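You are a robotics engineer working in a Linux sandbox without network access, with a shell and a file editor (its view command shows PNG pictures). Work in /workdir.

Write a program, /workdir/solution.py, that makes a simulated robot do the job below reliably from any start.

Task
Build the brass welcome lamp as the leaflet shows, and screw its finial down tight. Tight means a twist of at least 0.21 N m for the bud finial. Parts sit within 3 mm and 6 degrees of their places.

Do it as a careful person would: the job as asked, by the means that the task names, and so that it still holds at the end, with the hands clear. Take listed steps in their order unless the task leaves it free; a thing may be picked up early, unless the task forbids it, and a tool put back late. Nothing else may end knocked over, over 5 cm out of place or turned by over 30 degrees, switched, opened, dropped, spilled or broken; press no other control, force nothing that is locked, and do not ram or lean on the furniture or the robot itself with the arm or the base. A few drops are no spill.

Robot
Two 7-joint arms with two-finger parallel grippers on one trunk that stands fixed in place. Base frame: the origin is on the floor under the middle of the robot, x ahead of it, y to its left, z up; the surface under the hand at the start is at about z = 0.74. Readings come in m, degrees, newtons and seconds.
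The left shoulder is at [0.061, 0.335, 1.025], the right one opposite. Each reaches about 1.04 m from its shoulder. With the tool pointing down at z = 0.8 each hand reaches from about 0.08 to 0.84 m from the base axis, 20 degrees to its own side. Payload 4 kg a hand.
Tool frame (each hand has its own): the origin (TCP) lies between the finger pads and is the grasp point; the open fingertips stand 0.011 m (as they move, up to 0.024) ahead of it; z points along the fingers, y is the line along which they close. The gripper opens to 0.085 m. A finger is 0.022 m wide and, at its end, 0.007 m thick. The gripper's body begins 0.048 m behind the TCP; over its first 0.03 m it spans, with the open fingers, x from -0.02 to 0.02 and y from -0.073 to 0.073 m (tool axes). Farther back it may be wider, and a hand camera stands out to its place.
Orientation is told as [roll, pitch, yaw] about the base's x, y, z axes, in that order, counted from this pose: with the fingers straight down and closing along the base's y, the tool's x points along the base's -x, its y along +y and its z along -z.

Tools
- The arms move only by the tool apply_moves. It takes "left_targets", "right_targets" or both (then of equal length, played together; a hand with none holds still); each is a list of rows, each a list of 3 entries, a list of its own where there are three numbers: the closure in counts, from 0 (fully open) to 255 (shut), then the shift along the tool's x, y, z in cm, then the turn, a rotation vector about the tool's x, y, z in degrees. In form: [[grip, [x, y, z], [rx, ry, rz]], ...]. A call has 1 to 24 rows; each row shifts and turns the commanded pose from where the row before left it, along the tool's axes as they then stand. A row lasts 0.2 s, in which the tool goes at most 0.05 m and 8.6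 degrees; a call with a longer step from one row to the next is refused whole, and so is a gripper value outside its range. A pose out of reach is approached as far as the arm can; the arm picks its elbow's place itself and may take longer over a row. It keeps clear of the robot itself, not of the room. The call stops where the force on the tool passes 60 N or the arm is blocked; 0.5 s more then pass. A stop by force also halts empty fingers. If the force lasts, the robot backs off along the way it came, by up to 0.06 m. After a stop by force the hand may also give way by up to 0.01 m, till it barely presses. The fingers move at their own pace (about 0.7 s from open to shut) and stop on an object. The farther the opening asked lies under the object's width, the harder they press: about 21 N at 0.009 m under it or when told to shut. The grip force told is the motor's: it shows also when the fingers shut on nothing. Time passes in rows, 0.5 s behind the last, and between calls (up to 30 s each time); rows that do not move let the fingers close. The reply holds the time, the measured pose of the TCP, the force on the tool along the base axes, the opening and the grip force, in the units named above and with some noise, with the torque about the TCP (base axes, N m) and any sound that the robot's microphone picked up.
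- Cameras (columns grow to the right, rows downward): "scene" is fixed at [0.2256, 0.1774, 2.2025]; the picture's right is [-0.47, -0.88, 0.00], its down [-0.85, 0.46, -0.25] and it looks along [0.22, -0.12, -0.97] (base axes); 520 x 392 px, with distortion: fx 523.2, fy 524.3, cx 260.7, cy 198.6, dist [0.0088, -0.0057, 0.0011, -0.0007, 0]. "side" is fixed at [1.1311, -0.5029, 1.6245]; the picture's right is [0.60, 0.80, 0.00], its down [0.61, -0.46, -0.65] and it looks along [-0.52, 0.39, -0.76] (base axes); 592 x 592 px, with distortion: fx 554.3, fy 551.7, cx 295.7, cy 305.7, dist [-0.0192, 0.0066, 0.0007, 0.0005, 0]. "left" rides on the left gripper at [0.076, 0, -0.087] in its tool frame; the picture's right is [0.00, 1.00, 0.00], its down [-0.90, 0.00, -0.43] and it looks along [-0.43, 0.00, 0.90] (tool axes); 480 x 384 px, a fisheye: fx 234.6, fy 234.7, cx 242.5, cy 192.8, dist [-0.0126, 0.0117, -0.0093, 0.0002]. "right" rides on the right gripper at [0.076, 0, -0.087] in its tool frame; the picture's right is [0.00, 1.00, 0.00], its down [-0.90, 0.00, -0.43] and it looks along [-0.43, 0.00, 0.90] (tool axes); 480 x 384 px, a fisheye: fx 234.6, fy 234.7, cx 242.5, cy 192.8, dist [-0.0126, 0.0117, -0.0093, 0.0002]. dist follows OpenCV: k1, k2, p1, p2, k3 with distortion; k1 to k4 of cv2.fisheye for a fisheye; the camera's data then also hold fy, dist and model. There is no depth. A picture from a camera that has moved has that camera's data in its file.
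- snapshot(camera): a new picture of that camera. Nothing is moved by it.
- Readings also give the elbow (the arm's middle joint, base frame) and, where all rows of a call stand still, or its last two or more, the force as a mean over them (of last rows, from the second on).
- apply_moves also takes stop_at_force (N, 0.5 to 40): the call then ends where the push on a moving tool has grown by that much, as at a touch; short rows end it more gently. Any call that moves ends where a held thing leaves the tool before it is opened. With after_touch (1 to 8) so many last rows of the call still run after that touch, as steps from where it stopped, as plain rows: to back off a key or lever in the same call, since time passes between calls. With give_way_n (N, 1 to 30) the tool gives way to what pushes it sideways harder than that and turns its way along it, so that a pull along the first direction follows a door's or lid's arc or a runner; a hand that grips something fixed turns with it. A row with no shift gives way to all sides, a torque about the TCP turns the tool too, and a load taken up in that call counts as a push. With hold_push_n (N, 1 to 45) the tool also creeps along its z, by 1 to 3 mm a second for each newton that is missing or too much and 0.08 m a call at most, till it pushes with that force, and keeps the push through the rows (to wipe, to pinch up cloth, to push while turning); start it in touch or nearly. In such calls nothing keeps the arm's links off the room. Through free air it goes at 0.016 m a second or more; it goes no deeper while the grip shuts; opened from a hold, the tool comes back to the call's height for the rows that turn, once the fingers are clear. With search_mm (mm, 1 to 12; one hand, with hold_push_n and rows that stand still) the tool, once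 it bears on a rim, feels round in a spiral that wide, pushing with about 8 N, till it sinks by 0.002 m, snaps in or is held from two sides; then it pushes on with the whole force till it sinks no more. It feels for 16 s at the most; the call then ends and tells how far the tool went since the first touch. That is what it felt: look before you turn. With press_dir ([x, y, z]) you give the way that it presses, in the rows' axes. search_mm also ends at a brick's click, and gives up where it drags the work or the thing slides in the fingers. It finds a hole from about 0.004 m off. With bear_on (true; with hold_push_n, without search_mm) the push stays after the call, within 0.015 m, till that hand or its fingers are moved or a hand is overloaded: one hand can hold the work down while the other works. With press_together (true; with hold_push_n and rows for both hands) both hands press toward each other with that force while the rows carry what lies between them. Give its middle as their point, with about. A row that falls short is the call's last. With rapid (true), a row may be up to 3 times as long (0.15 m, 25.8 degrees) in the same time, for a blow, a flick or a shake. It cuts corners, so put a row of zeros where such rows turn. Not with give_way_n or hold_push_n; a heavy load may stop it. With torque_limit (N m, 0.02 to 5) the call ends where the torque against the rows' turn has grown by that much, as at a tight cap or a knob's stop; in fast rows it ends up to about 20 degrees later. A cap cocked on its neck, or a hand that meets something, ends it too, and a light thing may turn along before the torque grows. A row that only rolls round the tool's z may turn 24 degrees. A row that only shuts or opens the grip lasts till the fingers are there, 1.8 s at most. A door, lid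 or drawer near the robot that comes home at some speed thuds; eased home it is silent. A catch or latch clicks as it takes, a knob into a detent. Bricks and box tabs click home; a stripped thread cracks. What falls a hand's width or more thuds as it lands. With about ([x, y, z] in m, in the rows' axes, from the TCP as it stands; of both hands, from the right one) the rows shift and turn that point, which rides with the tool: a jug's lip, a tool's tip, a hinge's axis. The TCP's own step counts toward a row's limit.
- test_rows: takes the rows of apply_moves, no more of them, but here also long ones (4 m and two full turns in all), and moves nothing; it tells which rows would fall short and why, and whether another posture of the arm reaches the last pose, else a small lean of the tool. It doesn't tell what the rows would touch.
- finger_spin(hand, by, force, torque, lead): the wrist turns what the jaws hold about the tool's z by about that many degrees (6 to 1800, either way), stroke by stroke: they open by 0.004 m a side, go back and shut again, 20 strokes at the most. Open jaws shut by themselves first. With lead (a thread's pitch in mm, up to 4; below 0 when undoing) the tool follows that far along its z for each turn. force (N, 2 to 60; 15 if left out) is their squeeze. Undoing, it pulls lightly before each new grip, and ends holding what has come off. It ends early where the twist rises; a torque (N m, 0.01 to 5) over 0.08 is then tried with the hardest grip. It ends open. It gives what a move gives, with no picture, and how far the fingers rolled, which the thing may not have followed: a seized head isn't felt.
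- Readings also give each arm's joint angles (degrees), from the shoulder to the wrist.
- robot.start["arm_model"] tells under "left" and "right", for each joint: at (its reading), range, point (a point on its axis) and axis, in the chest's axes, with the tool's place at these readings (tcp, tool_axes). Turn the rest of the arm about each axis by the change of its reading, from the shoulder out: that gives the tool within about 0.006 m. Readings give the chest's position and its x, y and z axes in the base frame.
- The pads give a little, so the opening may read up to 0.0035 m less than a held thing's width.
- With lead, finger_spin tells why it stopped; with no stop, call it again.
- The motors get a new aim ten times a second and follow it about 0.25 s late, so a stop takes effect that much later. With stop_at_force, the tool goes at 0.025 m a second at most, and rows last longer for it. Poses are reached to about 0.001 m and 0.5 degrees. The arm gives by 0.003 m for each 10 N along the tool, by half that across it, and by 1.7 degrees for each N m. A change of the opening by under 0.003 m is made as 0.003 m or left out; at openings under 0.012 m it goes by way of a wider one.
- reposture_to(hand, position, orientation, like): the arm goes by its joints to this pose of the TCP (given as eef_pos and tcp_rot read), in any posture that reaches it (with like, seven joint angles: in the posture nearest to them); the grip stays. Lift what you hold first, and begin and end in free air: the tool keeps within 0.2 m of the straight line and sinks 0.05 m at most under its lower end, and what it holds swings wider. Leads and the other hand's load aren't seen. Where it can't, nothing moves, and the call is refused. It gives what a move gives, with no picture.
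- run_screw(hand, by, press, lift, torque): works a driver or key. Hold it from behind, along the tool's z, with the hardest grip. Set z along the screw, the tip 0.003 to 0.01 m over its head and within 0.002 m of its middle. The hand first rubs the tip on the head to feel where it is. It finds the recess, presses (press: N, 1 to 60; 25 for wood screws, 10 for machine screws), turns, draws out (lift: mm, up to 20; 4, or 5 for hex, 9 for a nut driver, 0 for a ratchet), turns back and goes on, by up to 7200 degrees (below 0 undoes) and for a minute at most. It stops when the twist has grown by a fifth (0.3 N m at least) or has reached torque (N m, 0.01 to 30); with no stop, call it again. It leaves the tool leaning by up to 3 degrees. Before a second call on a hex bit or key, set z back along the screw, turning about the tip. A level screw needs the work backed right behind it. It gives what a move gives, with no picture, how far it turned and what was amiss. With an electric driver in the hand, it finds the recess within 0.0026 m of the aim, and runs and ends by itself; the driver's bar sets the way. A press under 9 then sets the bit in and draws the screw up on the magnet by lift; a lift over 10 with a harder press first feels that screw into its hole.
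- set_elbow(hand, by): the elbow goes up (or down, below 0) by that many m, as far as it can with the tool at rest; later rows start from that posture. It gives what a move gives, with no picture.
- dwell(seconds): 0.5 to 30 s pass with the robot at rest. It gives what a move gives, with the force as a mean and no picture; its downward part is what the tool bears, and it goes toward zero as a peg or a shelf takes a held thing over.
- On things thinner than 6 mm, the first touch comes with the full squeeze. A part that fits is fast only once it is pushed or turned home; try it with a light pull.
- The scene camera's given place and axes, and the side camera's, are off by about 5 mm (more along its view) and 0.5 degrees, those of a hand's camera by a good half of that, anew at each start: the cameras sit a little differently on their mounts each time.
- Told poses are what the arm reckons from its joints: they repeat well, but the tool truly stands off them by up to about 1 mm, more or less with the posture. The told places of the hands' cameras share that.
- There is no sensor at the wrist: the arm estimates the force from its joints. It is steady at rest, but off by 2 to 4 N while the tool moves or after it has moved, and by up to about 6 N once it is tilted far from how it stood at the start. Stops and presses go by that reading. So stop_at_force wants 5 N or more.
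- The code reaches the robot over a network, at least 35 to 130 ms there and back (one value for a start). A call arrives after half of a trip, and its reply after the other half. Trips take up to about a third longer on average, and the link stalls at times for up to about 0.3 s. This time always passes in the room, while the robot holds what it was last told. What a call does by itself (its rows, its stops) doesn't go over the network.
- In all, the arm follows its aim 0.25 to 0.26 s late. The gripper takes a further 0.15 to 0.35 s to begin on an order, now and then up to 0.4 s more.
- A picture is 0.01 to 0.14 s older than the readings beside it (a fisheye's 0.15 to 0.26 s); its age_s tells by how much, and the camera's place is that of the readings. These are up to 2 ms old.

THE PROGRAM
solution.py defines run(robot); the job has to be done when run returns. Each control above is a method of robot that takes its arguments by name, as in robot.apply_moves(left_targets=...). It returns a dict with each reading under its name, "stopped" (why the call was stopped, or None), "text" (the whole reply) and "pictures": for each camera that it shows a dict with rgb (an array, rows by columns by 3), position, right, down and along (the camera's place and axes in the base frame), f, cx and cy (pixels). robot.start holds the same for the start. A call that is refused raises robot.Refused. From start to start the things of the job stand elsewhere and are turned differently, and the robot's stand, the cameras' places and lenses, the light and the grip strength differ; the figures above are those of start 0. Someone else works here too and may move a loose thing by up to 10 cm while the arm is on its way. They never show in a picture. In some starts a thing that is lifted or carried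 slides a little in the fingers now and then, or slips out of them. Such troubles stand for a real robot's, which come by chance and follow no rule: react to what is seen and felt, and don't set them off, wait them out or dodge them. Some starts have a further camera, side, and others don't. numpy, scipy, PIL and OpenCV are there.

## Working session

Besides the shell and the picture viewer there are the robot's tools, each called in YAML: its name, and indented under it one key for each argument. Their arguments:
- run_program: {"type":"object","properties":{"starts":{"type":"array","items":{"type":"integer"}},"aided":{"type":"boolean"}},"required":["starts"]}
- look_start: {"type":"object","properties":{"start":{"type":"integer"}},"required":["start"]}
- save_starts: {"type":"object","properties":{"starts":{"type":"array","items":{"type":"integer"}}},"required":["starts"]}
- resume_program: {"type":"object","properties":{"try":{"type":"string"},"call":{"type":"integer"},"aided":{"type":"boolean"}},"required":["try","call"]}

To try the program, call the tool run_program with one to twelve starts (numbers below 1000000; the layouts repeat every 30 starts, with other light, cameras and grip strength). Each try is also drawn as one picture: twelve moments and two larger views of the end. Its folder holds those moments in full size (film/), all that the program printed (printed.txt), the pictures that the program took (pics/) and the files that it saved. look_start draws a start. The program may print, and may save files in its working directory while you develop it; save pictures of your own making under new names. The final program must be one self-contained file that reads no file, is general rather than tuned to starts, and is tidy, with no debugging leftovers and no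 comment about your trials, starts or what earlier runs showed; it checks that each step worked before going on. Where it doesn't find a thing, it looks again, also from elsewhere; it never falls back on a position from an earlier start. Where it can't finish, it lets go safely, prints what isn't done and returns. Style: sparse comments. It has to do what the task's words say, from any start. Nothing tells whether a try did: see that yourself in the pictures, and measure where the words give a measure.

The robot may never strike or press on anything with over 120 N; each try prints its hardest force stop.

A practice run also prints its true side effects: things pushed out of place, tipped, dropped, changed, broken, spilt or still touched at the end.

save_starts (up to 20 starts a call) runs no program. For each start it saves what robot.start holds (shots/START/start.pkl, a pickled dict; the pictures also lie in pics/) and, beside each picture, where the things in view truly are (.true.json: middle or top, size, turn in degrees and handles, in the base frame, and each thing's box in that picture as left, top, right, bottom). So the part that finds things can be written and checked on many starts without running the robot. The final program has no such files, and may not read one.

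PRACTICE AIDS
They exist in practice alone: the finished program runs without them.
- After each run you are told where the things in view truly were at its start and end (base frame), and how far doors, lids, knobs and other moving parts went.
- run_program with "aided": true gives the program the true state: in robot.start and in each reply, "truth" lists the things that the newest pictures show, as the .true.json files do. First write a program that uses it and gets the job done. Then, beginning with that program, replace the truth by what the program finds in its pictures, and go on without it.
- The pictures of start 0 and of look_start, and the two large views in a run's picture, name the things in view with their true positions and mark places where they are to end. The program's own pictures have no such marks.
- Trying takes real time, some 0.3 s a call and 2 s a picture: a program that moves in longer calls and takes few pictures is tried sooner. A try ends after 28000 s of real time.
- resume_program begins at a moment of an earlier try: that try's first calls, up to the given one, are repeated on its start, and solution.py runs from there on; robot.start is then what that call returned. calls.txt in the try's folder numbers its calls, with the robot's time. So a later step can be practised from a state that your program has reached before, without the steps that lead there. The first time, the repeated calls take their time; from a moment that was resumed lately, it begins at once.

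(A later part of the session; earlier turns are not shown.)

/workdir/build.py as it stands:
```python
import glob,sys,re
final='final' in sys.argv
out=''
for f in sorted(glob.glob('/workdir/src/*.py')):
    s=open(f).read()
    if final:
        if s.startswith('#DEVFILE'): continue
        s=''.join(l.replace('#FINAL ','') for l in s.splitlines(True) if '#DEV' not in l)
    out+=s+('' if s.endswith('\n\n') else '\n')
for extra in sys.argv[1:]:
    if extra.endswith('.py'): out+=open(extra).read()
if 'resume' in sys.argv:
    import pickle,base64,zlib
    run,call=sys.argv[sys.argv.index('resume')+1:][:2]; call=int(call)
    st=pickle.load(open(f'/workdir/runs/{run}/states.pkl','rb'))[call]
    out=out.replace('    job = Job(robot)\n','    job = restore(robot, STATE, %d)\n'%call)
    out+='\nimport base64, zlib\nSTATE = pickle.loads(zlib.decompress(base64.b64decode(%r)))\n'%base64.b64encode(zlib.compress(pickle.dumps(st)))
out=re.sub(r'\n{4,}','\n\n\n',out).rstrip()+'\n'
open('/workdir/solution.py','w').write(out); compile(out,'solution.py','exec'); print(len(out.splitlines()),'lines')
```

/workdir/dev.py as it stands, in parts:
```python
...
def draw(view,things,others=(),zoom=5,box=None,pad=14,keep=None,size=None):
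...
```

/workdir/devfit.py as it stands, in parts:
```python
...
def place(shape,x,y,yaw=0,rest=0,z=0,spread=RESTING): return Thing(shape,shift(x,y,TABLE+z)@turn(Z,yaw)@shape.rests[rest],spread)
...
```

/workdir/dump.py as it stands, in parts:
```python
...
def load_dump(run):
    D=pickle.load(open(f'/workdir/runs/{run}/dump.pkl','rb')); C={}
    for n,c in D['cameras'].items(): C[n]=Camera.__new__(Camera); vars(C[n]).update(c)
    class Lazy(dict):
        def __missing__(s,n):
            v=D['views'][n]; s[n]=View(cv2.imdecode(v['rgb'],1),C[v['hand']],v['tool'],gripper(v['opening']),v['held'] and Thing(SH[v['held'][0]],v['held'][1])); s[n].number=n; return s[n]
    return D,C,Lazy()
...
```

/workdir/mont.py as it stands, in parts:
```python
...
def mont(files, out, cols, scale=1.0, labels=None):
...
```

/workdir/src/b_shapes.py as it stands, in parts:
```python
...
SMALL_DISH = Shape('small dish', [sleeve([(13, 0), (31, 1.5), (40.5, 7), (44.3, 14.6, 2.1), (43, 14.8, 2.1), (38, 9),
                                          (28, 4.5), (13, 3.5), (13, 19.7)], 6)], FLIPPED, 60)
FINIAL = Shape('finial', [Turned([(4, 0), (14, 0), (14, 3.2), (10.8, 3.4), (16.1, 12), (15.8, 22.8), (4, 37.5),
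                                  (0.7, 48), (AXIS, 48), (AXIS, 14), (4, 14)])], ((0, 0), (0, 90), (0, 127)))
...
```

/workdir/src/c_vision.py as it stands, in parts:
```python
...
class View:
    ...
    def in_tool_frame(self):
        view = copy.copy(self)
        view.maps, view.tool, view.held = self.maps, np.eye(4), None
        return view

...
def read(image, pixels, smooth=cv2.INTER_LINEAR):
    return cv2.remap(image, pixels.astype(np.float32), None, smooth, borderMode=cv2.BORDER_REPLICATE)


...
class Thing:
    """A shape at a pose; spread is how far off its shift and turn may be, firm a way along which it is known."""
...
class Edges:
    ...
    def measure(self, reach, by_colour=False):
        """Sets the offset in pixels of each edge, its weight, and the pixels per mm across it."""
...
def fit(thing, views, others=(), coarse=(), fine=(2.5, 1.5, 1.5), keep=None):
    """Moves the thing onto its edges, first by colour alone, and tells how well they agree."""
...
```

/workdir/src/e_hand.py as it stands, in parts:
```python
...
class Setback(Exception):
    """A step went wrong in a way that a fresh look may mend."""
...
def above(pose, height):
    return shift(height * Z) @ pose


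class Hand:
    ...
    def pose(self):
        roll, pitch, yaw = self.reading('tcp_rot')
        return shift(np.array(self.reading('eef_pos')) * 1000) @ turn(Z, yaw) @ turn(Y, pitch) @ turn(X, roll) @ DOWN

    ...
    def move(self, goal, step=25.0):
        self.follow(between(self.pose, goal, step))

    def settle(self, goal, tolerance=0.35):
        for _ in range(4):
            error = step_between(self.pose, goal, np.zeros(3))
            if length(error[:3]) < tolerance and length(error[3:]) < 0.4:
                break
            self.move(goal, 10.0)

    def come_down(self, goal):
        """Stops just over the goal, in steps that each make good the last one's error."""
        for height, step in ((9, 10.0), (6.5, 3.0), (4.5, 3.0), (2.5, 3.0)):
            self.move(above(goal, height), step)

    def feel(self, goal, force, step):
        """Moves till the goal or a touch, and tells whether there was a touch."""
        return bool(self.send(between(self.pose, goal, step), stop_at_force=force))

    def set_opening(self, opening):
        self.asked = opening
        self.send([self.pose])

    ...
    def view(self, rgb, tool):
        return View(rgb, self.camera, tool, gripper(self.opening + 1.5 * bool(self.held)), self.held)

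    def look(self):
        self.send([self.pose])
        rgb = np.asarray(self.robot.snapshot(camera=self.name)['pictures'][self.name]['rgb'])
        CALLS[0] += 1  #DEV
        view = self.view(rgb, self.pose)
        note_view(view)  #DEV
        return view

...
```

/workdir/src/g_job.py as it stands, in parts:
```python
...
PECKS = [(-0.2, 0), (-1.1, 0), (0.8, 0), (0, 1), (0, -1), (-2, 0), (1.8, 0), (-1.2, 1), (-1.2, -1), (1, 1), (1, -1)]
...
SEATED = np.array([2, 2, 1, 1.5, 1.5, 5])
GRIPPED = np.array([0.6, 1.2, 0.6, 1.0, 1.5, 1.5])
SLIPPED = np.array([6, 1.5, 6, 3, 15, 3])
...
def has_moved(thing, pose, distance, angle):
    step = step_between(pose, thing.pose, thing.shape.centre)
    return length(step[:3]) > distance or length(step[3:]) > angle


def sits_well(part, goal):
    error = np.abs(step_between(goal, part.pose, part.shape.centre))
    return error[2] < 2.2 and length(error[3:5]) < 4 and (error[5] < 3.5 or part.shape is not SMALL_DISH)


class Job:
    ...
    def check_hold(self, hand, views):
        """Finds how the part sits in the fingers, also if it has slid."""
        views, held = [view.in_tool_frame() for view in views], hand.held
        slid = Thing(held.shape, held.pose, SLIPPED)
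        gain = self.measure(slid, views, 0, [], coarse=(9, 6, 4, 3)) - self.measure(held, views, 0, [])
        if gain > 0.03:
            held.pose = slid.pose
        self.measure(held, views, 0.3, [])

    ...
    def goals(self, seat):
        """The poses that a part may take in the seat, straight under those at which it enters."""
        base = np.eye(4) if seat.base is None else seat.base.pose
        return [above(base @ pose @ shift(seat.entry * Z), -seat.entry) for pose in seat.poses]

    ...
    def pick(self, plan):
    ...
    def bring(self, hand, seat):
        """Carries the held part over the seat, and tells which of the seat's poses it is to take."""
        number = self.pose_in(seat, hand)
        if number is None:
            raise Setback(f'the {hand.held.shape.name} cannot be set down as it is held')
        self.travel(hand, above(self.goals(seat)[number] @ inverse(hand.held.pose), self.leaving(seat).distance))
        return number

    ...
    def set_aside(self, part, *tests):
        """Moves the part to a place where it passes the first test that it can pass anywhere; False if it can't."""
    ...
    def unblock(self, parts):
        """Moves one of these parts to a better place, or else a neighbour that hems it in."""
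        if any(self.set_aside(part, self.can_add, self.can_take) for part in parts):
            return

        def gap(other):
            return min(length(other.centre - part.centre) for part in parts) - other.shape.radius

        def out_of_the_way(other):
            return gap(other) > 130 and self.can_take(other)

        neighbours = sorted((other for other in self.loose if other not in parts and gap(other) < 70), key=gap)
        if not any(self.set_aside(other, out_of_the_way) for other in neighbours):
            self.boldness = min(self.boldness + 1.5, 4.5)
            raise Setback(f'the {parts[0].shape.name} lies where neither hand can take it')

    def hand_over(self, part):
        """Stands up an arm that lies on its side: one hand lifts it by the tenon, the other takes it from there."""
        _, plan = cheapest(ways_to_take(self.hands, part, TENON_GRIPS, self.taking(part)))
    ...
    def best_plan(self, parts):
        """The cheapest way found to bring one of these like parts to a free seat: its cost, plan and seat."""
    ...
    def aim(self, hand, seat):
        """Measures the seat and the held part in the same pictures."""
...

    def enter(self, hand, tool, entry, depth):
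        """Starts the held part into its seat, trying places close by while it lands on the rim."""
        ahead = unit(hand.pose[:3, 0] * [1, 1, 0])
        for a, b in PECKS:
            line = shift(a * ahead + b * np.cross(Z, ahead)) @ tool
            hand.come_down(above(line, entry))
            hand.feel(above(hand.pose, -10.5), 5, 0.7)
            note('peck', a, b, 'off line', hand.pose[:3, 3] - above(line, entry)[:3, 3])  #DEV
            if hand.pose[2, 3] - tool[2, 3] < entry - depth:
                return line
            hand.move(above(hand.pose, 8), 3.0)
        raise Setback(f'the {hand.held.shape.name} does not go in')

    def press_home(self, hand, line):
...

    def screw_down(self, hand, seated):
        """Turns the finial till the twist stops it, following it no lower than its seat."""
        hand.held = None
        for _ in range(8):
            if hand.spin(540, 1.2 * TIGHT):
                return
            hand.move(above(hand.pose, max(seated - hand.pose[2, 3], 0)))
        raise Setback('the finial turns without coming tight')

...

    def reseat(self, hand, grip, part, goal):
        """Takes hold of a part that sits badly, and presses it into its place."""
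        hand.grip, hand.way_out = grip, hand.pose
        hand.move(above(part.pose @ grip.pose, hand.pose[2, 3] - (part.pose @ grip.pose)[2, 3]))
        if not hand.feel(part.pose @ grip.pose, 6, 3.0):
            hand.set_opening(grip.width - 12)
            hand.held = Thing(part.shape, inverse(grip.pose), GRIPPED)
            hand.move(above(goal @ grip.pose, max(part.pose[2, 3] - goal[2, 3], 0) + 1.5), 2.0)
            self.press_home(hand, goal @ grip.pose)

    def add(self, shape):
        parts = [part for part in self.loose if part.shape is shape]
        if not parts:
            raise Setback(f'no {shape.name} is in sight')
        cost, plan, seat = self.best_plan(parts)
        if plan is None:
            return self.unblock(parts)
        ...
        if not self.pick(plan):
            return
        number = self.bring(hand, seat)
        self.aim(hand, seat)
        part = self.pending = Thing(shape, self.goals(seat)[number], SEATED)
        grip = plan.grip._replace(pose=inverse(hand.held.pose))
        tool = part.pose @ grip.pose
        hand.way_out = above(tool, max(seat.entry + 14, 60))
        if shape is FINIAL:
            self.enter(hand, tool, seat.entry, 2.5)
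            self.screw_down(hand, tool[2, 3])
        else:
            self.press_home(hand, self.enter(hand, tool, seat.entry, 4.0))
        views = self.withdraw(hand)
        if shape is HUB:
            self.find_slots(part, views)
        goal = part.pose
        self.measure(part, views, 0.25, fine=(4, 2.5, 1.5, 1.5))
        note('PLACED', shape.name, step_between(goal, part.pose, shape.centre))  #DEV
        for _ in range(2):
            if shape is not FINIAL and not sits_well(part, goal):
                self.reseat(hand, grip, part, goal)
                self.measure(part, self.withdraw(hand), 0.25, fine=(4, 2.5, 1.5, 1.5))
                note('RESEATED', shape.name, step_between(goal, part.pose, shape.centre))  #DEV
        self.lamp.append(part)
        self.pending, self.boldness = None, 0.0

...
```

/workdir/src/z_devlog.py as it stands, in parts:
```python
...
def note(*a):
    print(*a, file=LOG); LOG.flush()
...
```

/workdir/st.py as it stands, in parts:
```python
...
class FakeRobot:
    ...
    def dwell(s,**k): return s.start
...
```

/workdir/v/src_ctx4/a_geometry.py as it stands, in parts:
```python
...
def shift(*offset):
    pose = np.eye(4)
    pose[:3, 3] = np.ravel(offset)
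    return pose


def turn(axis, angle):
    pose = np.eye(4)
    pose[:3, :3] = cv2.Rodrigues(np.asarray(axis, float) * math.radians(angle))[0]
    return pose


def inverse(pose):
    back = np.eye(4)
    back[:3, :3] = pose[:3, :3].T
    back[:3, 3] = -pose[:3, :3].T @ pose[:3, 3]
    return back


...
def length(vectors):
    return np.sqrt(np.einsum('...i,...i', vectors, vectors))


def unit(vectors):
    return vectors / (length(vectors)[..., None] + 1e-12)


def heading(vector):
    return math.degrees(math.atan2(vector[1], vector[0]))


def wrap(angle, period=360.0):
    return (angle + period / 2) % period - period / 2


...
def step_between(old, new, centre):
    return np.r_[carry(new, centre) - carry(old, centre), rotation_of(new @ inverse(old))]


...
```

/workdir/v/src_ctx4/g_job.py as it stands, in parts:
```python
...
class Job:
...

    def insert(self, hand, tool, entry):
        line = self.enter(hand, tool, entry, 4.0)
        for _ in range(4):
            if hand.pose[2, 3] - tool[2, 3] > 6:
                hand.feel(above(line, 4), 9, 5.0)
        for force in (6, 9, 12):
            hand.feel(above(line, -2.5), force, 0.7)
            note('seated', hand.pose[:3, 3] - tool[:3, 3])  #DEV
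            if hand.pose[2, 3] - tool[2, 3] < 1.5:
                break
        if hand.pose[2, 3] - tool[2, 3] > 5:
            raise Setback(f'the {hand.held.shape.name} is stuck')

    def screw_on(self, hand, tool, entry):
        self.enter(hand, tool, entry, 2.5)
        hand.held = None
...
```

```bash
cd /workdir && cat > x1.py <<'EOF'

def dish_now(job, hand, tag):
    goal = job.goal
    t = Thing(SMALL_DISH, goal, np.array([3, 3, 3, 3, 3, 15.0]))
    job.measure(t, [hand.look()], 0.0, [], coarse=(6, 4), fine=(4, 2.5, 1.5, 1.5))
    note('DISH', tag, step_between(goal, t.pose, SMALL_DISH.centre), 'hand', step_between(job.tool, hand.pose, np.zeros(3)))
def add(self, shape):
    parts = [part for part in self.loose if part.shape is shape]
    cost, plan, seat = self.best_plan(parts)
    hand = plan.hand
    self.pick(plan)
    number = self.bring(hand, seat)
    self.aim(hand, seat)
    part = self.pending = Thing(shape, self.goals(seat)[number], SEATED)
    grip = plan.grip._replace(pose=inverse(hand.held.pose))
    tool = part.pose @ grip.pose
    self.goal, self.tool = part.pose, tool
    hand.way_out = above(tool, max(seat.entry + 14, 60))
    line = self.enter(hand, tool, seat.entry, 4.0)
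    held, hand.held = hand.held, None
    hand.feel(above(line, 4), 9, 5.0)
    dish_now(self, hand, '4 mm over')
    hand.feel(above(line, -2.5), 6, 0.7)
    dish_now(self, hand, 'pressed')
    hand.set_opening(36)
    dish_now(self, hand, 'open')
    hand.set_opening(14)
    dish_now(self, hand, 'shut')
    for a in (5, 10, 0, -10, 0):
        hand.move(shift(hand.pose[:3, 3] - tool[:3, 3]) @ tool @ turn(Z, a), 2.0)
        dish_now(self, hand, 'turned %d' % a)
    hand.set_opening(36)
    dish_now(self, hand, 'open')
    hand.set_opening(14)
    hand.move(above(tool, 6), 2.0)
    dish_now(self, hand, 'lifted')
    hand.move(above(tool @ turn(Z, 8), 6), 2.0)
    dish_now(self, hand, 'lifted, turned 8')
    hand.move(above(tool, 6), 2.0)
    hand.feel(above(line, -1), 6, 0.7)
    dish_now(self, hand, 'pressed')
    hand.set_opening(36)
    dish_now(self, hand, 'open')
    raise SystemExit
Job.add = add
EOF
python3 build.py x1.py resume 025_start10 742
```

```text
2031 lines
```

resume_program:
  try: "025_start10"
  call: 742

```text
start 10: the program ran to its end; ended at 1100 s after 87 calls; force stops 0; side effects: none; picture: runs/026_start10/film.png
truly, at the start (base frame, m): lamp foot middle [0.511, -0.142, 0.858], turned 94.0 degrees; bell sleeve middle [0.463, 0.16, 0.758], turned 35.0 degrees; large drip dish middle [0.727, 0.09, 0.749], turned 89.0 degrees; ball sleeve middle [0.54, 0.261, 0.76], turned -112.0 degrees; arm hub middle [0.557, 0.371, 0.752], turned -174.0 degrees; lamp arm middle [0.746, -0.089, 0.75], turned 68.0 degrees; oil cup middle [0.798, -0.194, 0.753], turned -125.0 degrees; lamp arm middle [0.649, -0.207, 0.75], turned -10.0 degrees; oil cup middle [0.505, -0.56, 0.753], turned -47.0 degrees; lamp arm middle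 [0.806, -0.306, 0.75], turned 54.0 degrees; oil cup middle [0.643, -0.119, 0.753], turned 119.0 degrees; lamp arm middle [0.602, -0.502, 0.75], turned -158.0 degrees; oil cup middle [0.838, -0.408, 0.753], turned 136.0 degrees; lamp arm middle [0.413, -0.124, 0.75], turned 93.0 degrees; oil cup middle [0.711, -0.493, 0.753], turned 144.0 degrees; lamp arm middle [0.433, -0.431, 0.75], turned 59.0 degrees
truly, at the end (base frame, m): lamp foot middle [0.486, -0.128, 0.858], turned 95.0 degrees; bell sleeve middle [0.486, -0.127, 0.785], turned 0.0 degrees; large drip dish middle [0.487, -0.127, 0.812], turned 67.0 degrees; ball sleeve middle [0.487, -0.128, 0.841], turned -105.0 degrees; arm hub middle [0.487, -0.127, 0.873], turned -46.0 degrees; lamp arm middle [0.446, -0.085, 0.883], turned 134.0 degrees; oil cup middle [0.798, -0.194, 0.753], turned -125.0 degrees; lamp arm middle [0.528, -0.17, 0.883], turned -46.0 degrees; oil cup middle [0.505, -0.56, 0.753], turned -47.0 degrees; lamp arm middle [0.503, -0.07, 0.883], turned 74.0 degrees; oil cup middle [0.643, -0.119, 0.753], turned 119.0 degrees; lamp arm middle [0.43, -0.142, 0.883], turned -166.0 degrees; oil cup middle [0.838, -0.408, 0.753], turned 136.0 degrees; lamp arm middle [0.544, -0.113, 0.883], turned 14.0 degrees; oil cup middle [0.711, -0.493, 0.753], turned 144.0 degrees; lamp arm middle [0.471, -0.184, 0.883], turned -106.0 degrees
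Not done:  13
```

```bash
cd /workdir && grep -v '^fit' runs/026_start10/log.txt | sed -n '/peck/,$p' | cut -c1-170
```

```text
peck -0.2 0 off line [ 0.4 -0.1 -6.4]
 .786 l appl 4 {'stop_at_force': 9} t1066 [ 485.6 -126.5  983.9] F [-0.4  0.3 -3.4] w24.7 M [-0.24, -0.06, 0.09]   
 .787 l appl 1  t1067 [ 485.7 -126.5  984.3] F [-0.4  0.2 -2.5] w24.7 M [-0.16, -0.04, 0.13]   
DISH 4 mm over [-0.3 -0.2  3.3 -0.   0.  -0.2] hand [-0.3 -0.3  3.6  0.1 -0.1 -0.1]
 .789 l appl 9 {'stop_at_force': 6} t1069 [ 485.9 -126.5  979. ] F [-0.9 -0.1 -1.6] w24.7 M [-0.1, -0.15, 0.12]   
 .790 l appl 1  t1070 [ 485.9 -126.5  978.9] F [-0.9 -0.2 -1.9] w24.7 M [-0.08, -0.15, 0.13]   
DISH pressed [-0.1 -0.2 -1.7 -0.1 -0.1 -0.2] hand [-0.1 -0.3 -1.8  0.1 -0.1 -0.1]
 .792 l appl 1  t1071 [ 485.9 -126.5  979.1] F [-0.7  0.2 -0.3] w36.4 M [-0.11, -0.13, 0.1]   
 .793 l appl 1  t1072 [ 485.9 -126.5  978.9] F [-0.9  0.3 -0.6] w36.4 M [-0.13, -0.18, 0.1]   
DISH open [-0.  -0.2 -1.8  0.  -0.  -0.1] hand [-0.1 -0.3 -1.8  0.1 -0.1 -0.1]
 .795 l appl 1  t1073 [ 485.9 -126.6  978.9] F [-0.3 -0.4 -0.5] w24.7 M [-0.09, -0.06, 0.13]   
 .796 l appl 1  t1074 [ 485.9 -126.6  978.9] F [-0.4 -0.4 -0.3] w24.7 M [-0.1, -0.07, 0.12]   
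DISH shut [-0.1 -0.3 -1.9  0.1  0.1 -0.1] hand [-0.1 -0.4 -1.8 -0.   0.  -0.2]
 .798 l appl 3  t1075 [ 485.7 -127.4  979.2] F [-0.5  0.1 -0.5] w24.7 M [-0.19, -0.12, -0.02]   
 .799 l appl 1  t1076 [ 485.7 -127.4  979.2] F [-0.8 -0.3 -0.6] w24.7 M [-0.19, -0.13, -0.02]   
DISH turned 5 [-0.2 -0.3 -1.7  0.8  0.  -4. ] hand [-0.3 -1.2 -1.5  1.6 -0.3 -4.1]
 .801 l appl 3  t1077 [ 485.3 -128.2  979.6] F [ 1.1 -1.9 -0.9] w24.7 M [-0.27, 0.08, -0.06]   
 .802 l appl 1  t1078 [ 485.2 -128.2  979.6] F [ 1.2 -2.  -1.2] w24.7 M [-0.27, 0.08, -0.05]   
DISH turned 10 [-0.5 -0.5 -1.1  1.2 -0.1 -9.5] hand [-0.8 -2.  -1.1  3.3 -0.5 -9.7]
 .804 l appl 6  t1080 [ 486.  -126.8  978.8] F [-1.2 -0.6 -0.7] w24.7 M [-0.05, -0.11, 0.03]   
 .805 l appl 1  t1080 [ 486.  -126.8  978.8] F [-0.5 -0.1 -1.3] w24.7 M [-0.03, -0.1, 0.02]   
DISH turned 0 [-0.  -0.3 -2.   0.4 -0.   0.1] hand [-0.  -0.6 -1.9  0.4  0.1 -0. ]
 .807 l appl 6  t1082 [ 485.9 -125.8  979.3] F [0.1 1.  1.7] w24.7 M [0.16, -0.31, 0.05]   
 .808 l appl 1  t1083 [ 485.8 -125.9  979.3] F [0.2 1.4 2.3] w24.7 M [0.19, -0.27, 0.04]   
DISH turned -10 [-0.1 -1.1 -1.3 -1.3 -0.1  8.9] hand [-0.2  0.3 -1.4 -3.4  0.2  9.3]
 .810 l appl 5  t1085 [ 485.4 -126.8  978.7] F [-0.9  0.2  0.7] w24.7 M [-0.16, -0.31, 0.05]   
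 .811 l appl 1  t1085 [ 485.3 -126.8  978.7] F [-0.8 -0.2  0.3] w24.7 M [-0.09, -0.3, 0.06]   
DISH turned 0 [-0.9 -0.5 -2.1  0.2  0.3  0.3] hand [-0.7 -0.6 -2.  -0.1  0.3  0.2]
 .813 l appl 1  t1087 [ 485.3 -126.8  978.8] F [-0.8  0.3  0.1] w36.4 M [-0.12, -0.27, 0.06]   
 .814 l appl 1  t1087 [ 485.3 -126.8  978.7] F [-0.7  0.4  0.3] w36.4 M [-0.13, -0.26, 0.05]   
DISH open [-1.  -0.6 -2.2  0.   0.2  0.4] hand [-0.7 -0.6 -2.  -0.1  0.3  0.2]
 .816 l appl 1  t1089 [ 485.3 -126.8  978.8] F [-0.6  0.2  0.3] w24.7 M [-0.12, -0.25, 0.05]   
 .817 l appl 4  t1090 [ 486.2 -126.3  986.3] F [-2.  -2.4 -3.9] w24.7 M [-0.12, -0.41, 0.05]   
 .818 l appl 1  t1091 [ 486.2 -126.3  986.3] F [-2.2 -2.5 -4. ] w24.7 M [-0.12, -0.42, 0.06]   
DISH lifted [ 0.  -0.2  4.8 -0.1  0.2 -0. ] hand [ 0.2 -0.1  5.6 -0.3  0.1 -0.3]
 .820 l appl 4  t1092 [ 485.4 -127.7  986.5] F [-1.8 -3.9 -3.2] w24.7 M [-0.25, -0.44, 0.01]   
 .821 l appl 1  t1093 [ 485.4 -127.6  986.5] F [-1.9 -4.  -3.3] w24.7 M [-0.23, -0.46, 0.01]   
DISH lifted, turned 8 [-0.3 -0.1  4.9  1.2 -0.1 -7. ] hand [-0.6 -1.4  5.8  2.6 -0.7 -7.3]
 .823 l appl 4  t1094 [ 486.  -126.5  986.8] F [-3.2 -4.6 -3. ] w24.7 M [-0.15, -0.19, 0.09]   
 .824 l appl 11 {'stop_at_force': 6} t1097 [ 486.  -126.6  981.1] F [-2.4 -2.8 -1.4] w24.7 M [-0.07, -0.04, 0.14]   
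 .825 l appl 1  t1098 [ 486.1 -126.6  981. ] F [-2.4 -2.9 -1.3] w24.7 M [-0.05, -0.02, 0.14]   
DISH pressed [-0.  -0.3 -0.1  0.  -0.   0.5] hand [ 0.1 -0.4  0.3 -0.   0.   0.2]
 .827 l appl 1  t1099 [ 487.4 -124.7  980.5] F [-0.9  0.8 -0.2] w36.4 M [-0.06, -0.16, 0.1]   
 .828 l appl 1  t1100 [ 487.3 -124.8  980.1] F [-1.   0.8 -0.1] w36.4 M [-0.07, -0.17, 0.1]   
DISH open [-0.1 -0.3 -2.  -0.1  0.2  0.2] hand [ 1.3  1.4 -0.6 -0.   0.   0.2]
```

```bash
cd /workdir && python3 - <<'EOF'
s=open('x1.py').read()
a=s.index("    dish_now(self, hand, '4 mm over')"); b=s.index("    raise SystemExit")
s=s[:a]+'''    for rep in range(3):
        hand.feel(above(line, -2.5), 6, 0.7)
        hand.set_opening(36)
        if rep == 0:
            dish_now(self, hand, 'open')
            self.robot.dwell(seconds=5)
            dish_now(self, hand, 'open, later')
            for h in (3, 3, 5, 10, 19):
                hand.move(above(hand.pose, h), 8.0)
                dish_now(self, hand, 'risen')
        else:
            hand.move(above(hand.pose, 40), 8.0)
            dish_now(self, hand, 'risen fast')
        hand.feel(tool, 6, 3.0)
        dish_now(self, hand, 'down again')
        hand.set_opening(14)
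'''+s[b:]
open('x1.py','w').write(s)
EOF
python3 build.py x1.py resume 025_start10 742
```

```text
2025 lines
```

resume_program:
  try: "025_start10"
  call: 742

```text
start 10: the program ran to its end; ended at 1109 s after 83 calls; force stops 0; side effects: wl dish is still touched; picture: runs/027_start10/film.png
truly, at the start (base frame, m): lamp foot middle [0.511, -0.142, 0.858], turned 94.0 degrees; bell sleeve middle [0.463, 0.16, 0.758], turned 35.0 degrees; large drip dish middle [0.727, 0.09, 0.749], turned 89.0 degrees; ball sleeve middle [0.54, 0.261, 0.76], turned -112.0 degrees; arm hub middle [0.557, 0.371, 0.752], turned -174.0 degrees; lamp arm middle [0.746, -0.089, 0.75], turned 68.0 degrees; oil cup middle [0.798, -0.194, 0.753], turned -125.0 degrees; lamp arm middle [0.649, -0.207, 0.75], turned -10.0 degrees; oil cup middle [0.505, -0.56, 0.753], turned -47.0 degrees; lamp arm middle [0.806, -0.306, 0.75], turned 54.0 degrees; oil cup middle [0.643, -0.119, 0.753], turned 119.0 degrees; lamp arm middle [0.602, -0.502, 0.75], turned -158.0 degrees; oil cup middle [0.838, -0.408, 0.753], turned 136.0 degrees; lamp arm middle [0.413, -0.124, 0.75], turned 93.0 degrees; oil cup middle [0.711, -0.493, 0.753], turned 144.0 degrees; lamp arm middle [0.433, -0.431, 0.75], turned 59.0 degrees
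truly, at the end (base frame, m): lamp foot middle [0.486, -0.128, 0.858], turned 95.0 degrees; large drip dish middle [0.487, -0.127, 0.812], turned 67.0 degrees; ball sleeve middle [0.487, -0.128, 0.841], turned -105.0 degrees; arm hub middle [0.487, -0.128, 0.873], turned -46.0 degrees; lamp arm middle [0.446, -0.085, 0.883], turned 134.0 degrees; oil cup middle [0.798, -0.194, 0.753], turned -125.0 degrees; lamp arm middle [0.528, -0.17, 0.883], turned -46.0 degrees; oil cup middle [0.505, -0.56, 0.753], turned -47.0 degrees; lamp arm middle [0.503, -0.07, 0.883], turned 74.0 degrees; oil cup middle [0.643, -0.119, 0.753], turned 119.0 degrees; lamp arm middle [0.43, -0.142, 0.883], turned -166.0 degrees; oil cup middle [0.838, -0.408, 0.753], turned 136.0 degrees; lamp arm middle [0.544, -0.113, 0.883], turned 14.0 degrees; oil cup middle [0.711, -0.493, 0.753], turned 144.0 degrees; lamp arm middle [0.471, -0.185, 0.883], turned -106.0 degrees; oil cup middle [0.653, -0.386, 0.753], turned 72.0 degrees
Not done:  13
```

```bash
cd /workdir && grep -v '^fit' runs/027_start10/log.txt | sed -n '/peck/,$p' | grep -v '^ \.' | cut -c1-170
```

```text
peck -0.2 0 off line [ 0.5  0.4 -7.6]
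DISH open [ 0.6 -0.1 -2.1 -0.1  0.1 -6.3] hand [-1.2  0.9 -2.4 -0.1  0.5 -0.4]
DISH open, later [ 0.6 -0.1 -2.  -0.   0.1 -6.4] hand [-1.2  0.9 -2.3 -0.1  0.5 -0.4]
DISH risen [ 0.6 -0.3 -2.1 -0.1  0.1 -6.2] hand [-1.2  0.6  0.4 -0.2  0.5 -0.3]
DISH risen [ 0.6 -0.2 -2.1  0.   0.2 -6.3] hand [-1.2  0.8  3.6 -0.1  0.5 -0.4]
DISH risen [ 0.6 -0.2 -2.   0.1  0.2 -6.4] hand [-1.3  1.   8.1 -0.1  0.5 -0.4]
DISH risen [ 0.7 -0.2 -2.1  0.1  0.  -6.2] hand [-0.9  0.4 18.6 -0.1  0.5 -0.3]
DISH risen [ 0.7 -0.2 -2.   0.1  0.1 -6.3] hand [-1.   0.4 37.8 -0.1  0.5 -0.4]
DISH down again [ 0.6 -0.3 -2.  -0.1  0.  -6.2] hand [ 0.2 -0.1 -0.3 -0.   0.   0.1]
DISH risen fast [ 0.7 -0.2 -1.9  0.1 -0.2 -6.2] hand [-0.1 -0.  36.6 -0.1 -0.1  0.1]
DISH down again [ 0.8 -0.2 -2.1 -0.2  0.2 -6.4] hand [-0.3  0.5  0.2 -0.1 -0.1  0.1]
DISH risen fast [ 0.7 -0.2 -1.8  0.1 -0.2 -6.1] hand [-0.3 -0.4 37.4  0.  -0.1  0.1]
DISH down again [ 0.8 -0.3 -1.9 -0.1  0.  -6.3] hand [ 0.2 -0.6  0.1  0.  -0.1 -0.5]
```

```bash
cd /workdir && cat > t17.py <<'EOF'
from dump import *
for run in sys.argv[1:]:
    D,C,V=load_dump(run); F=D['fits']
    d=[k for k,f in enumerate(F) if f['shape']=='small dish' and f['tag']=='add'][-1]
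    hub=[f for f in F if f['shape']=='hub' and not f['local']][-1]
    print(run,'dish vs hub',wrap(heading(F[d]['pose'][:3,0])-heading(hub['pose'][:3,0])-30,60))
    for k,f in enumerate(F):
        if k>d and (f['shape']=='finial' and f['tag'] in('add','tighten') or f['tag']=='add' and k>len(F)-12):
            t=Thing(SMALL_DISH,F[d]['pose'],np.array([3,3,3,2,2,20.])); views=[V[n] for n in f['views']]
            s=fit(t,views,[Thing(FINIAL,above(F[d]['pose'],19.7))],fine=(6,4,2.5,1.5,1.5))
            print(k,f['tag'],f['shape'],round(s,2),step_between(F[d]['pose'],t.pose,SMALL_DISH.centre))
EOF
python3 t17.py 025_start7 025_start10 025_start0
```

```text
025_start7 dish vs hub -0.23892998281957745
171 add finial 0.7 [-1.6   1.03 -2.88 -0.33 -2.23 -0.25]
174 tighten finial 0.7 [-1.52  0.58 -3.79  0.62 -1.27  0.2 ]
240 add oil cup 0.66 [ 0.09 -0.38 -0.61 -0.95  0.25 -0.18]
025_start10 dish vs hub -5.681813052108765
194 add finial 0.69 [-1.93  0.69 -1.91 -0.9  -1.15 -0.15]
197 tighten finial 0.62 [-0.73  0.44 -1.61  0.05 -0.14  4.67]
263 add oil cup 0.78 [ 0.06 -0.61 -0.92  0.11  0.43 -0.1 ]
025_start0 dish vs hub 4.591055193834293
179 add finial 0.7 [-2.24 -0.16 -4.42  2.03 -0.59 -0.07]
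182 tighten finial 0.69 [-0.63  1.29 -1.38 -1.39 -1.67 -0.23]
```

```bash
cd /workdir && cat > t18.py <<'EOF'
from dump import *
D,C,V=load_dump('025_start10'); F=D['fits']
d=[k for k,f in enumerate(F) if f['shape']=='small dish' and f['tag']=='add'][-1]
ims=[]
for n in F[194]['views']+F[197]['views']+F[263]['views']:
    t=Thing(SMALL_DISH,F[d]['pose'])
    ims.append(draw(V[n],[t],[],size=(400,400)))
mont(ims,'/workdir/v/d.png',3)
EOF
python3 t18.py
```

```text
(no output)
```

View /workdir/v/d.png

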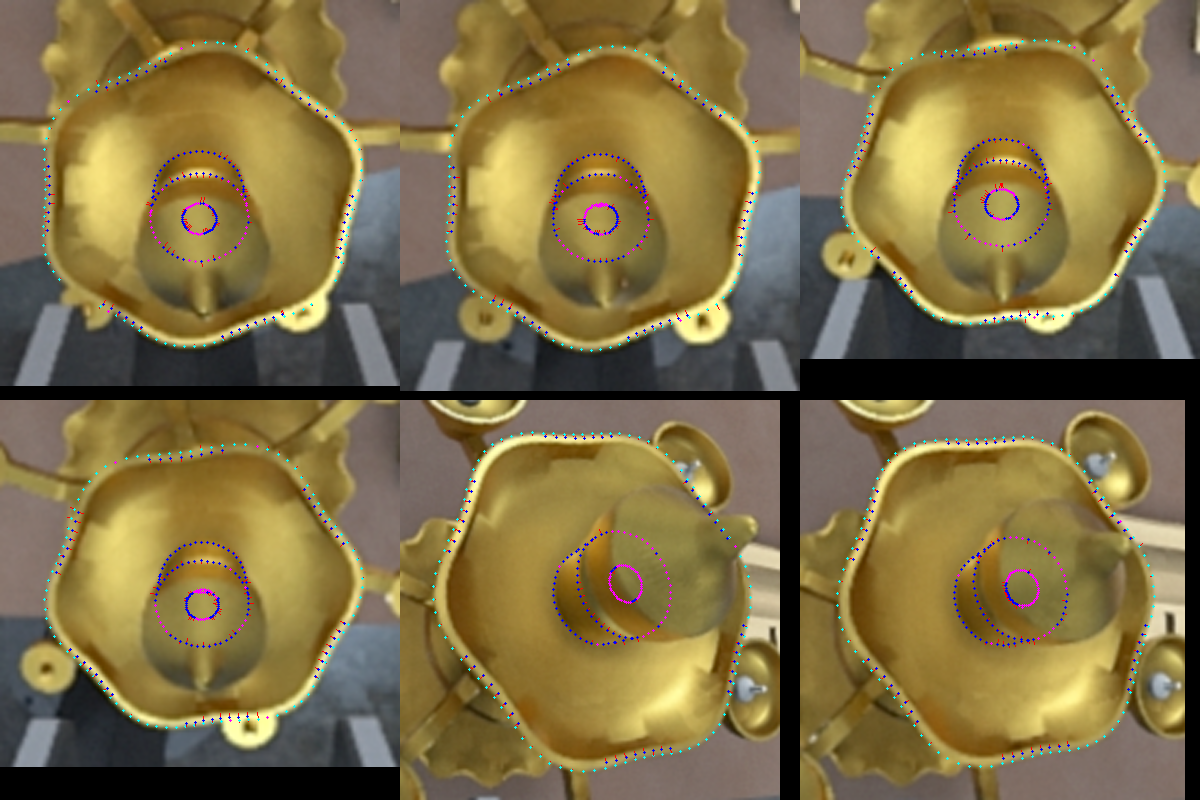

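```bash
cd /workdir && cat > t19.py <<'EOF'
import re,sys,glob,numpy as np,collections
J=collections.defaultdict(list); H=collections.defaultdict(list)
for f in sorted(glob.glob(f'/workdir/runs/{sys.argv[1]}*/log.txt')):
    L=open(f).read().split('\n'); step=None
    pos=lambda l: np.array(re.search(r' t\d+ \[([^\]]*)\]',l).group(1).split(),float)
    for i,l in enumerate(L[:-2]):
        if l.startswith('STEP'): step=l.split(' call')[0][5:]
        if l.startswith('seated') and L[i+1].startswith(' .') and 'appl 1 ' in L[i+1] and 'stop_at' not in L[i+1]:
            J[step].append(np.hypot(*(pos(L[i+1])-pos(L[i-1]))[:2])); H[step].append(float(re.findall(r'-?\d+\.\d*',l)[-1]))
for k,v in J.items(): print('%-13s n%2d jump mean %.1f max %.1f   height mean %.1f sd %.1f max %.1f'%(k,len(v),np.mean(v),max(v),np.mean(H[k]),np.std(H[k]),max(H[k])))
EOF
python3 t19.py 025; grep -h TIGHT runs/025*/log.txt; for f in runs/02[05]*/log.txt; do grep 'check_hold' $f | awk -v f=$f '{s=$0; sub(/.*moved \[/,"",s); sub(/\].*/,"",s); split(s,a," "); if (a[1]^2+a[2]^2+a[3]^2>9 || a[5]^2>25) print f, $0}' ; done | cut -c6-170 | head -30
```

```text
bell sleeve   n 6 jump mean 1.2 max 2.6   height mean 1.0 sd 0.4 max 1.7
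large dish    n 6 jump mean 0.6 max 3.1   height mean 1.0 sd 0.2 max 1.3
ball sleeve   n 5 jump mean 0.3 max 0.9   height mean 0.6 sd 0.2 max 0.9
hub           n 5 jump mean 1.2 max 2.4   height mean 0.6 sd 0.3 max 1.1
arm           n29 jump mean 0.3 max 2.1   height mean -0.3 sd 0.7 max 1.3
hub cap       n 4 jump mean 0.2 max 0.2   height mean 1.3 sd 0.1 max 1.4
spool sleeve  n 4 jump mean 0.2 max 0.4   height mean 0.6 sd 1.2 max 2.6
small dish    n 8 jump mean 0.7 max 1.7   height mean -1.5 sd 0.5 max -0.7
oil cup       n19 jump mean 0.2 max 1.1   height mean -0.3 sd 1.2 max 4.4
TIGHT True -1.3402738751761092
TIGHT True -1.7803776735900385
TIGHT True -0.36727363522336987
TIGHT True -0.4264622410995855
020_start2/log.txt fit 42 check_hold ball sleeve score 0.78 at [13.   0.  32.1] moved [ 0.4  0.1  1.5  0.3  5.4 -0.2] doubt [0.39, 0.22, 0.65]
020_start2/log.txt fit 70 check_hold arm score 0.83 at [-18.4  -0.   40. ] moved [-2.1  0.  -1.9  0.1 -7.   0.1] doubt [0.56, 0.66, 1.15]
020_start2/log.txt fit 75 check_hold arm score 0.80 at [-19.2   0.4  37.1] moved [-0.8  0.4 -2.9  0.2 -2.6 -0.4] doubt [0.32, 0.55, 0.78]
020_start2/log.txt fit 136 check_hold arm score 0.75 at [17.3  0.  38.9] moved [ 1.5  0.1 -3.5  0.4  2.9  0.3] doubt [0.79, 0.22, 1.03]
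020_start2/log.txt fit 158 check_hold spool sleeve score 0.41 at [28.2 -0.3 53.4] moved [ 5.1  0.2 -1.1 -0.3  8.5  0.2] doubt [1.11, 0.38, 2.16]
020_start2/log.txt fit 161 check_hold spool sleeve score 0.39 at [28.1 -0.4 54. ] moved [ 5.2  0.1 -0.3 -0.2  9.   0.2] doubt [1.21, 0.38, 2.53]
020_start2/log.txt fit 175 check_hold spool sleeve score 0.50 at [-5.6 -0.3 55. ] moved [ 9.6 -0.1 -2.7  0.2  8.4  0.1] doubt [0.73, 0.27, 1.08]
020_start2/log.txt fit 197 check_hold finial score 0.59 at [ 0.5  0.9 30.2] moved [  0.4   0.8  -4.   -2.2 -12.9   0.2] doubt [0.71, 0.22, 0.97]
020_start3/log.txt fit 127 check_hold arm score 0.41 at [-5.8 -0.3 40.6] moved [ 3.6  0.3 -2.2 -2.2 11.5  0.8] doubt [0.81, 0.44, 1.18]
020_start3/log.txt fit 160 check_hold arm score 0.38 at [-23.4   0.5  39.7] moved [-0.4  0.1 -3.3 -1.1 -6.7  1. ] doubt [0.68, 0.45, 1.43]
020_start4/log.txt fit 28 check_hold bell sleeve score 0.65 at [21.7 -0.1 44.2] moved [ 1.1 -0.   1.6  0.2  5.1 -0.2] doubt [0.33, 0.2, 0.55]
020_start4/log.txt fit 58 check_hold hub score 0.50 at [13.   0.1 18.9] moved [ 0.4  0.   3.2 -0.   2.7  0.2] doubt [0.69, 0.48, 0.92]
020_start4/log.txt fit 96 check_hold arm score 0.40 at [-7.6 -0.5 43. ] moved [ 2.5 -0.6 -2.2  0.5  4.1  0.5] doubt [0.59, 0.49, 1.06]
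020_start5/log.txt fit 91 check_hold arm score 0.31 at [-14.9   0.5  44. ] moved [ 1.1  0.4 -3.9 -0.1  2.4 -0.6] doubt [0.75, 0.49, 1.16]
020_start5/log.txt fit 102 check_hold arm score 0.38 at [-5.4 -0.2 40.4] moved [ 3.7  0.1 -3.1  0.1  5.1 -0.4] doubt [0.57, 0.47, 1.16]
020_start5/log.txt fit 127 check_hold arm score 0.71 at [60.2 -1.3 52.9] moved [-2.5 -0.3  6.   0.4 -4.5 -0.6] doubt [0.67, 0.36, 1.17]
020_start5/log.txt fit 141 check_hold arm score 0.64 at [-15.5   0.   37. ] moved [ 0.3 -0.  -5.1 -0.  -2.3  0.3] doubt [0.56, 0.54, 0.99]
020_start6/log.txt fit 47 check_hold ball sleeve score 0.73 at [12.6  0.2 33.2] moved [-0.5  0.4  2.7 -0.   5.7  0. ] doubt [0.74, 0.46, 1.01]
020_start6/log.txt fit 58 check_hold hub score 0.47 at [13.7 -0.1 20.6] moved [ 0.4  0.1  4.2 -0.   3.7 -0.2] doubt [0.95, 0.61, 1.36]
020_start6/log.txt fit 63 check_hold hub score 0.48 at [13.4  0.1 21.2] moved [-0.1  0.1  4.7 -0.7  3.6 -0.8] doubt [0.53, 0.34, 0.73]
025_start0/log.txt fit 43 check_hold ball sleeve score 0.73 at [13.   0.1 32.2] moved [ 0.6  0.2  1.7  0.3  6.2 -0.2] doubt [0.39, 0.24, 0.7]
025_start0/log.txt fit 54 check_hold hub score 0.48 at [14.4  0.  19.2] moved [ 1.2 -0.   2.8 -0.5  4.3 -0.3] doubt [0.46, 0.29, 0.66]
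025_start0/log.txt fit 76 check_hold arm score 0.63 at [-18.   -0.1  38. ] moved [-2.2  0.1 -3.7  0.1 -4.5 -0.1] doubt [0.39, 0.39, 0.79]
025_start0/log.txt fit 93 check_hold arm score 0.51 at [ 7.2  0.2 44.7] moved [-3.  -0.1 -0.8  0.2 -0.3 -0.2] doubt [1.5, 0.56, 2.31]
025_start0/log.txt fit 143 check_hold spool sleeve score 0.59 at [-11.9  -0.2  57.8] moved [ 3.2 -0.1 -0.4  0.1  3.4  0.1] doubt [0.74, 0.24, 1.16]
025_start0/log.txt fit 240 check_hold oil cup score 0.66 at [ 9.6  0.2 38.1] moved [-2.   0.2  3.1  0.1 -1.8 -0. ] doubt [1.24, 0.38, 1.8]
025_start10/log.txt fit 177 check_hold finial score 0.72 at [-11.7   0.1  31.9] moved [0.9 0.2 3.4 0.1 6.1 0.1] doubt [0.72, 0.25, 1.0]
025_start11/log.txt fit 41 check_hold ball sleeve score 0.76 at [13.6 -0.1 31.2] moved [ 0.6 -0.2  1.  -0.1  5.2  0.1] doubt [0.39, 0.24, 0.69]
025_start11/log.txt fit 85 check_hold arm score 0.57 at [-5.4  0.4 40.4] moved [ 2.8  0.3 -2.2 -0.3  2.6 -0.1] doubt [0.44, 0.45, 0.93]
025_start11/log.txt fit 107 check_hold arm score 0.64 at [-18.3   0.7  37.1] moved [-1.8  0.4 -4.2 -0.3 -4.2 -0.3] doubt [0.37, 0.35, 0.86]
```

```bash
cd /workdir && python3 - <<'EOF'
p='src/g_job.py'; s=open(p).read()
def sub(a,b):
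    global s
    assert s.count(a)==1,(s.count(a),a)
    s=s.replace(a,b)
sub('''        """Finds how the part sits in the fingers, also if it has slid."""
        views, held = [view.in_tool_frame() for view in views], hand.held
        slid = Thing(held.shape, held.pose, SLIPPED)
        gain = self.measure(slid, views, 0, [], coarse=(9, 6, 4, 3)) - self.measure(held, views, 0, [])
        if gain > 0.03:
''','''        """Finds how the part sits in the fingers; its distance from the camera is kept unless it has clearly slid."""
        views, held = [view.in_tool_frame() for view in views], hand.held
        held.firm = 3.5 * unit(held.centre - hand.camera.pose[:3, 3])
        slid = Thing(held.shape, held.pose, SLIPPED, 0.6 * unit(np.cross(Y, hand.pose[2, :3])))
        gain = self.measure(slid, views, 0, [], coarse=(9, 6, 4, 3)) - self.measure(held, views, 0, [])
        if gain > 0.1:
            note('SLID', gain, step_between(held.pose, slid.pose, held.shape.centre))  #DEV
''')
a=s.index('    def enter(self'); b=s.index('    def screw_down')
s=s[:a]+'''    def insert(self, hand, tool, entry):
        """Lowers the held part into its seat, trying places close by while it lands on the rim."""
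        ahead = unit(hand.pose[:3, 0] * [1, 1, 0])
        for a, b in PECKS:
            mouth = shift(a * ahead + b * np.cross(Z, ahead) + entry * Z) @ tool
            hand.come_down(mouth)
            hand.feel(above(hand.pose, -10.5), 5, 0.7)
            note('peck', a, b, 'off line', hand.pose[:3, 3] - mouth[:3, 3])  #DEV
            depth = mouth[2, 3] - hand.pose[2, 3]
            if depth > 2.5 if hand.held.shape is FINIAL else depth > 4 and hand.press_down(tool[2, 3]):
                return
            hand.move(above(hand.pose, mouth[2, 3] + 8 - hand.pose[2, 3]), 4.0)
        raise Setback(f'the {hand.held.shape.name} does not go in')

'''+s[b:]
a=s.index('    def reseat(self'); b=s.index('    def add(self')
s=s[:a]+'''    def reseat(self, hand, grip, part, goal):
        """Takes hold of a part that sits badly, and turns it about its own axis or else presses it into its place."""
        tool, hand.grip, hand.way_out = part.pose @ grip.pose, grip, hand.pose
        hand.move(above(tool, hand.pose[2, 3] - tool[2, 3]))
        if hand.feel(above(tool, 3), 6, 3.0):
            return
        hand.settle(tool)
        hand.set_opening(grip.width - 12)
        hand.held = Thing(part.shape, inverse(grip.pose), GRIPPED)
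        if lies_flat(part, goal):
            hand.move(shift(part.pose[:3, 3] - goal[:3, 3]) @ goal @ inverse(part.pose) @ hand.pose, 2.0)
        else:
            hand.move(above(goal @ grip.pose, max(part.pose[2, 3] - goal[2, 3], 0) + 1.5), 2.0)
            hand.press_down((goal @ grip.pose)[2, 3])

'''+s[b:]
sub('''        if shape is FINIAL:
            self.enter(hand, tool, seat.entry, 2.5)
            self.screw_down(hand, tool[2, 3])
        else:
            self.press_home(hand, self.enter(hand, tool, seat.entry, 4.0))
''','''        self.insert(hand, tool, seat.entry)
        if shape is FINIAL:
            self.screw_down(hand, tool[2, 3])
''')
sub('''        for _ in range(2):
            if shape is not FINIAL and not sits_well(part, goal):
''','''        for _ in range(4 if shape is SMALL_DISH else 2):
            if shape is not FINIAL and not sits_well(part, goal):
''')
sub('''def sits_well(part, goal):
    error = np.abs(step_between(goal, part.pose, part.shape.centre))
    return error[2] < 2.2 and length(error[3:5]) < 4 and (error[5] < 3.5 or part.shape is not SMALL_DISH)
''','''def lies_flat(part, goal):
    error = step_between(goal, part.pose, part.shape.centre)
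    return error[2] < 2.2 and length(error[3:5]) < 4


def sits_well(part, goal):
    return lies_flat(part, goal) and (part.shape is not SMALL_DISH or not has_moved(part, goal, math.inf, 2.5))
''')
sub('''        neighbours = sorted((other for other in self.loose if other not in parts and gap(other) < 70), key=gap)
        if not any(self.set_aside(other, out_of_the_way) for other in neighbours):
            self.boldness = min(self.boldness + 1.5, 4.5)
            raise Setback(f'the {parts[0].shape.name} lies where neither hand can take it')
''','''        neighbours = sorted((other for other in self.loose if other not in parts and gap(other) < 70), key=gap)
        if not any(self.set_aside(other, out_of_the_way) for other in neighbours):
            note('BOLDER', self.boldness)  #DEV
            self.boldness = (self.boldness + 1.5) % 6
            if not self.boldness:
                raise Setback(f'the {parts[0].shape.name} lies where neither hand can take it')
''')
open(p,'w').write(s)
p='src/e_hand.py'; s=open(p).read()
sub('''    def set_opening(self, opening):''','''    def press_down(self, level):
        """Lowers the held part with no pull to the side, and tells whether it came to rest at about that level."""
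        for _ in range(4):
            if self.pose[2, 3] > level + 6:
                self.feel(above(self.pose, level + 4 - self.pose[2, 3]), 9, 5.0)
        for force in (6, 9, 12):
            self.feel(above(self.pose, max(level - 3 - self.pose[2, 3], -10)), force, 0.7)
            note('seated', self.pose[2, 3] - level)  #DEV
            if self.pose[2, 3] < level + 1.8:
                break
        return self.pose[2, 3] < level + 2.8

    def set_opening(self, opening):''')
open(p,'w').write(s)
EOF
sed -i 's/round(re.findall/round(re.findall/' t19.py; grep -n "SPOOL = " -A1 src/b_shapes.py; grep -h 'PLACED \(hub cap\|spool\)' runs/025*/log.txt
```

```text
153:SPOOL = Shape('spool sleeve', [sleeve([(14, 0), (14, 4), (9, 7.2), (9, 19.4), (11.7, 21), (11.7, 24.6), (9, 26.2),
154-                                       (9, 38.4), (14, 41.6), (14, 45.6)])], ((0, 0), (0, 90)))
PLACED hub cap [ 0.1  0.2  0.9 -0.4 -0.7  0. ]
PLACED spool sleeve [-0.3  0.3  0.  -0.1  0.3 -0. ]
PLACED hub cap [-0.4 -0.7  0.7 -0.9  0.6  0. ]
PLACED spool sleeve [-0.1 -0.4 -0.1  0.1 -0.   0. ]
PLACED hub cap [-0.1 -0.4  0.7 -0.9  0.5  0. ]
PLACED spool sleeve [-0.4 -0.5  0.1  0.3  0.3 -0. ]
PLACED hub cap [ 0.2  0.3  1.   0.2 -0.7  0. ]
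PLACED spool sleeve [-0.1 -0.2 -0.1 -0.4  0.1 -0. ]
```

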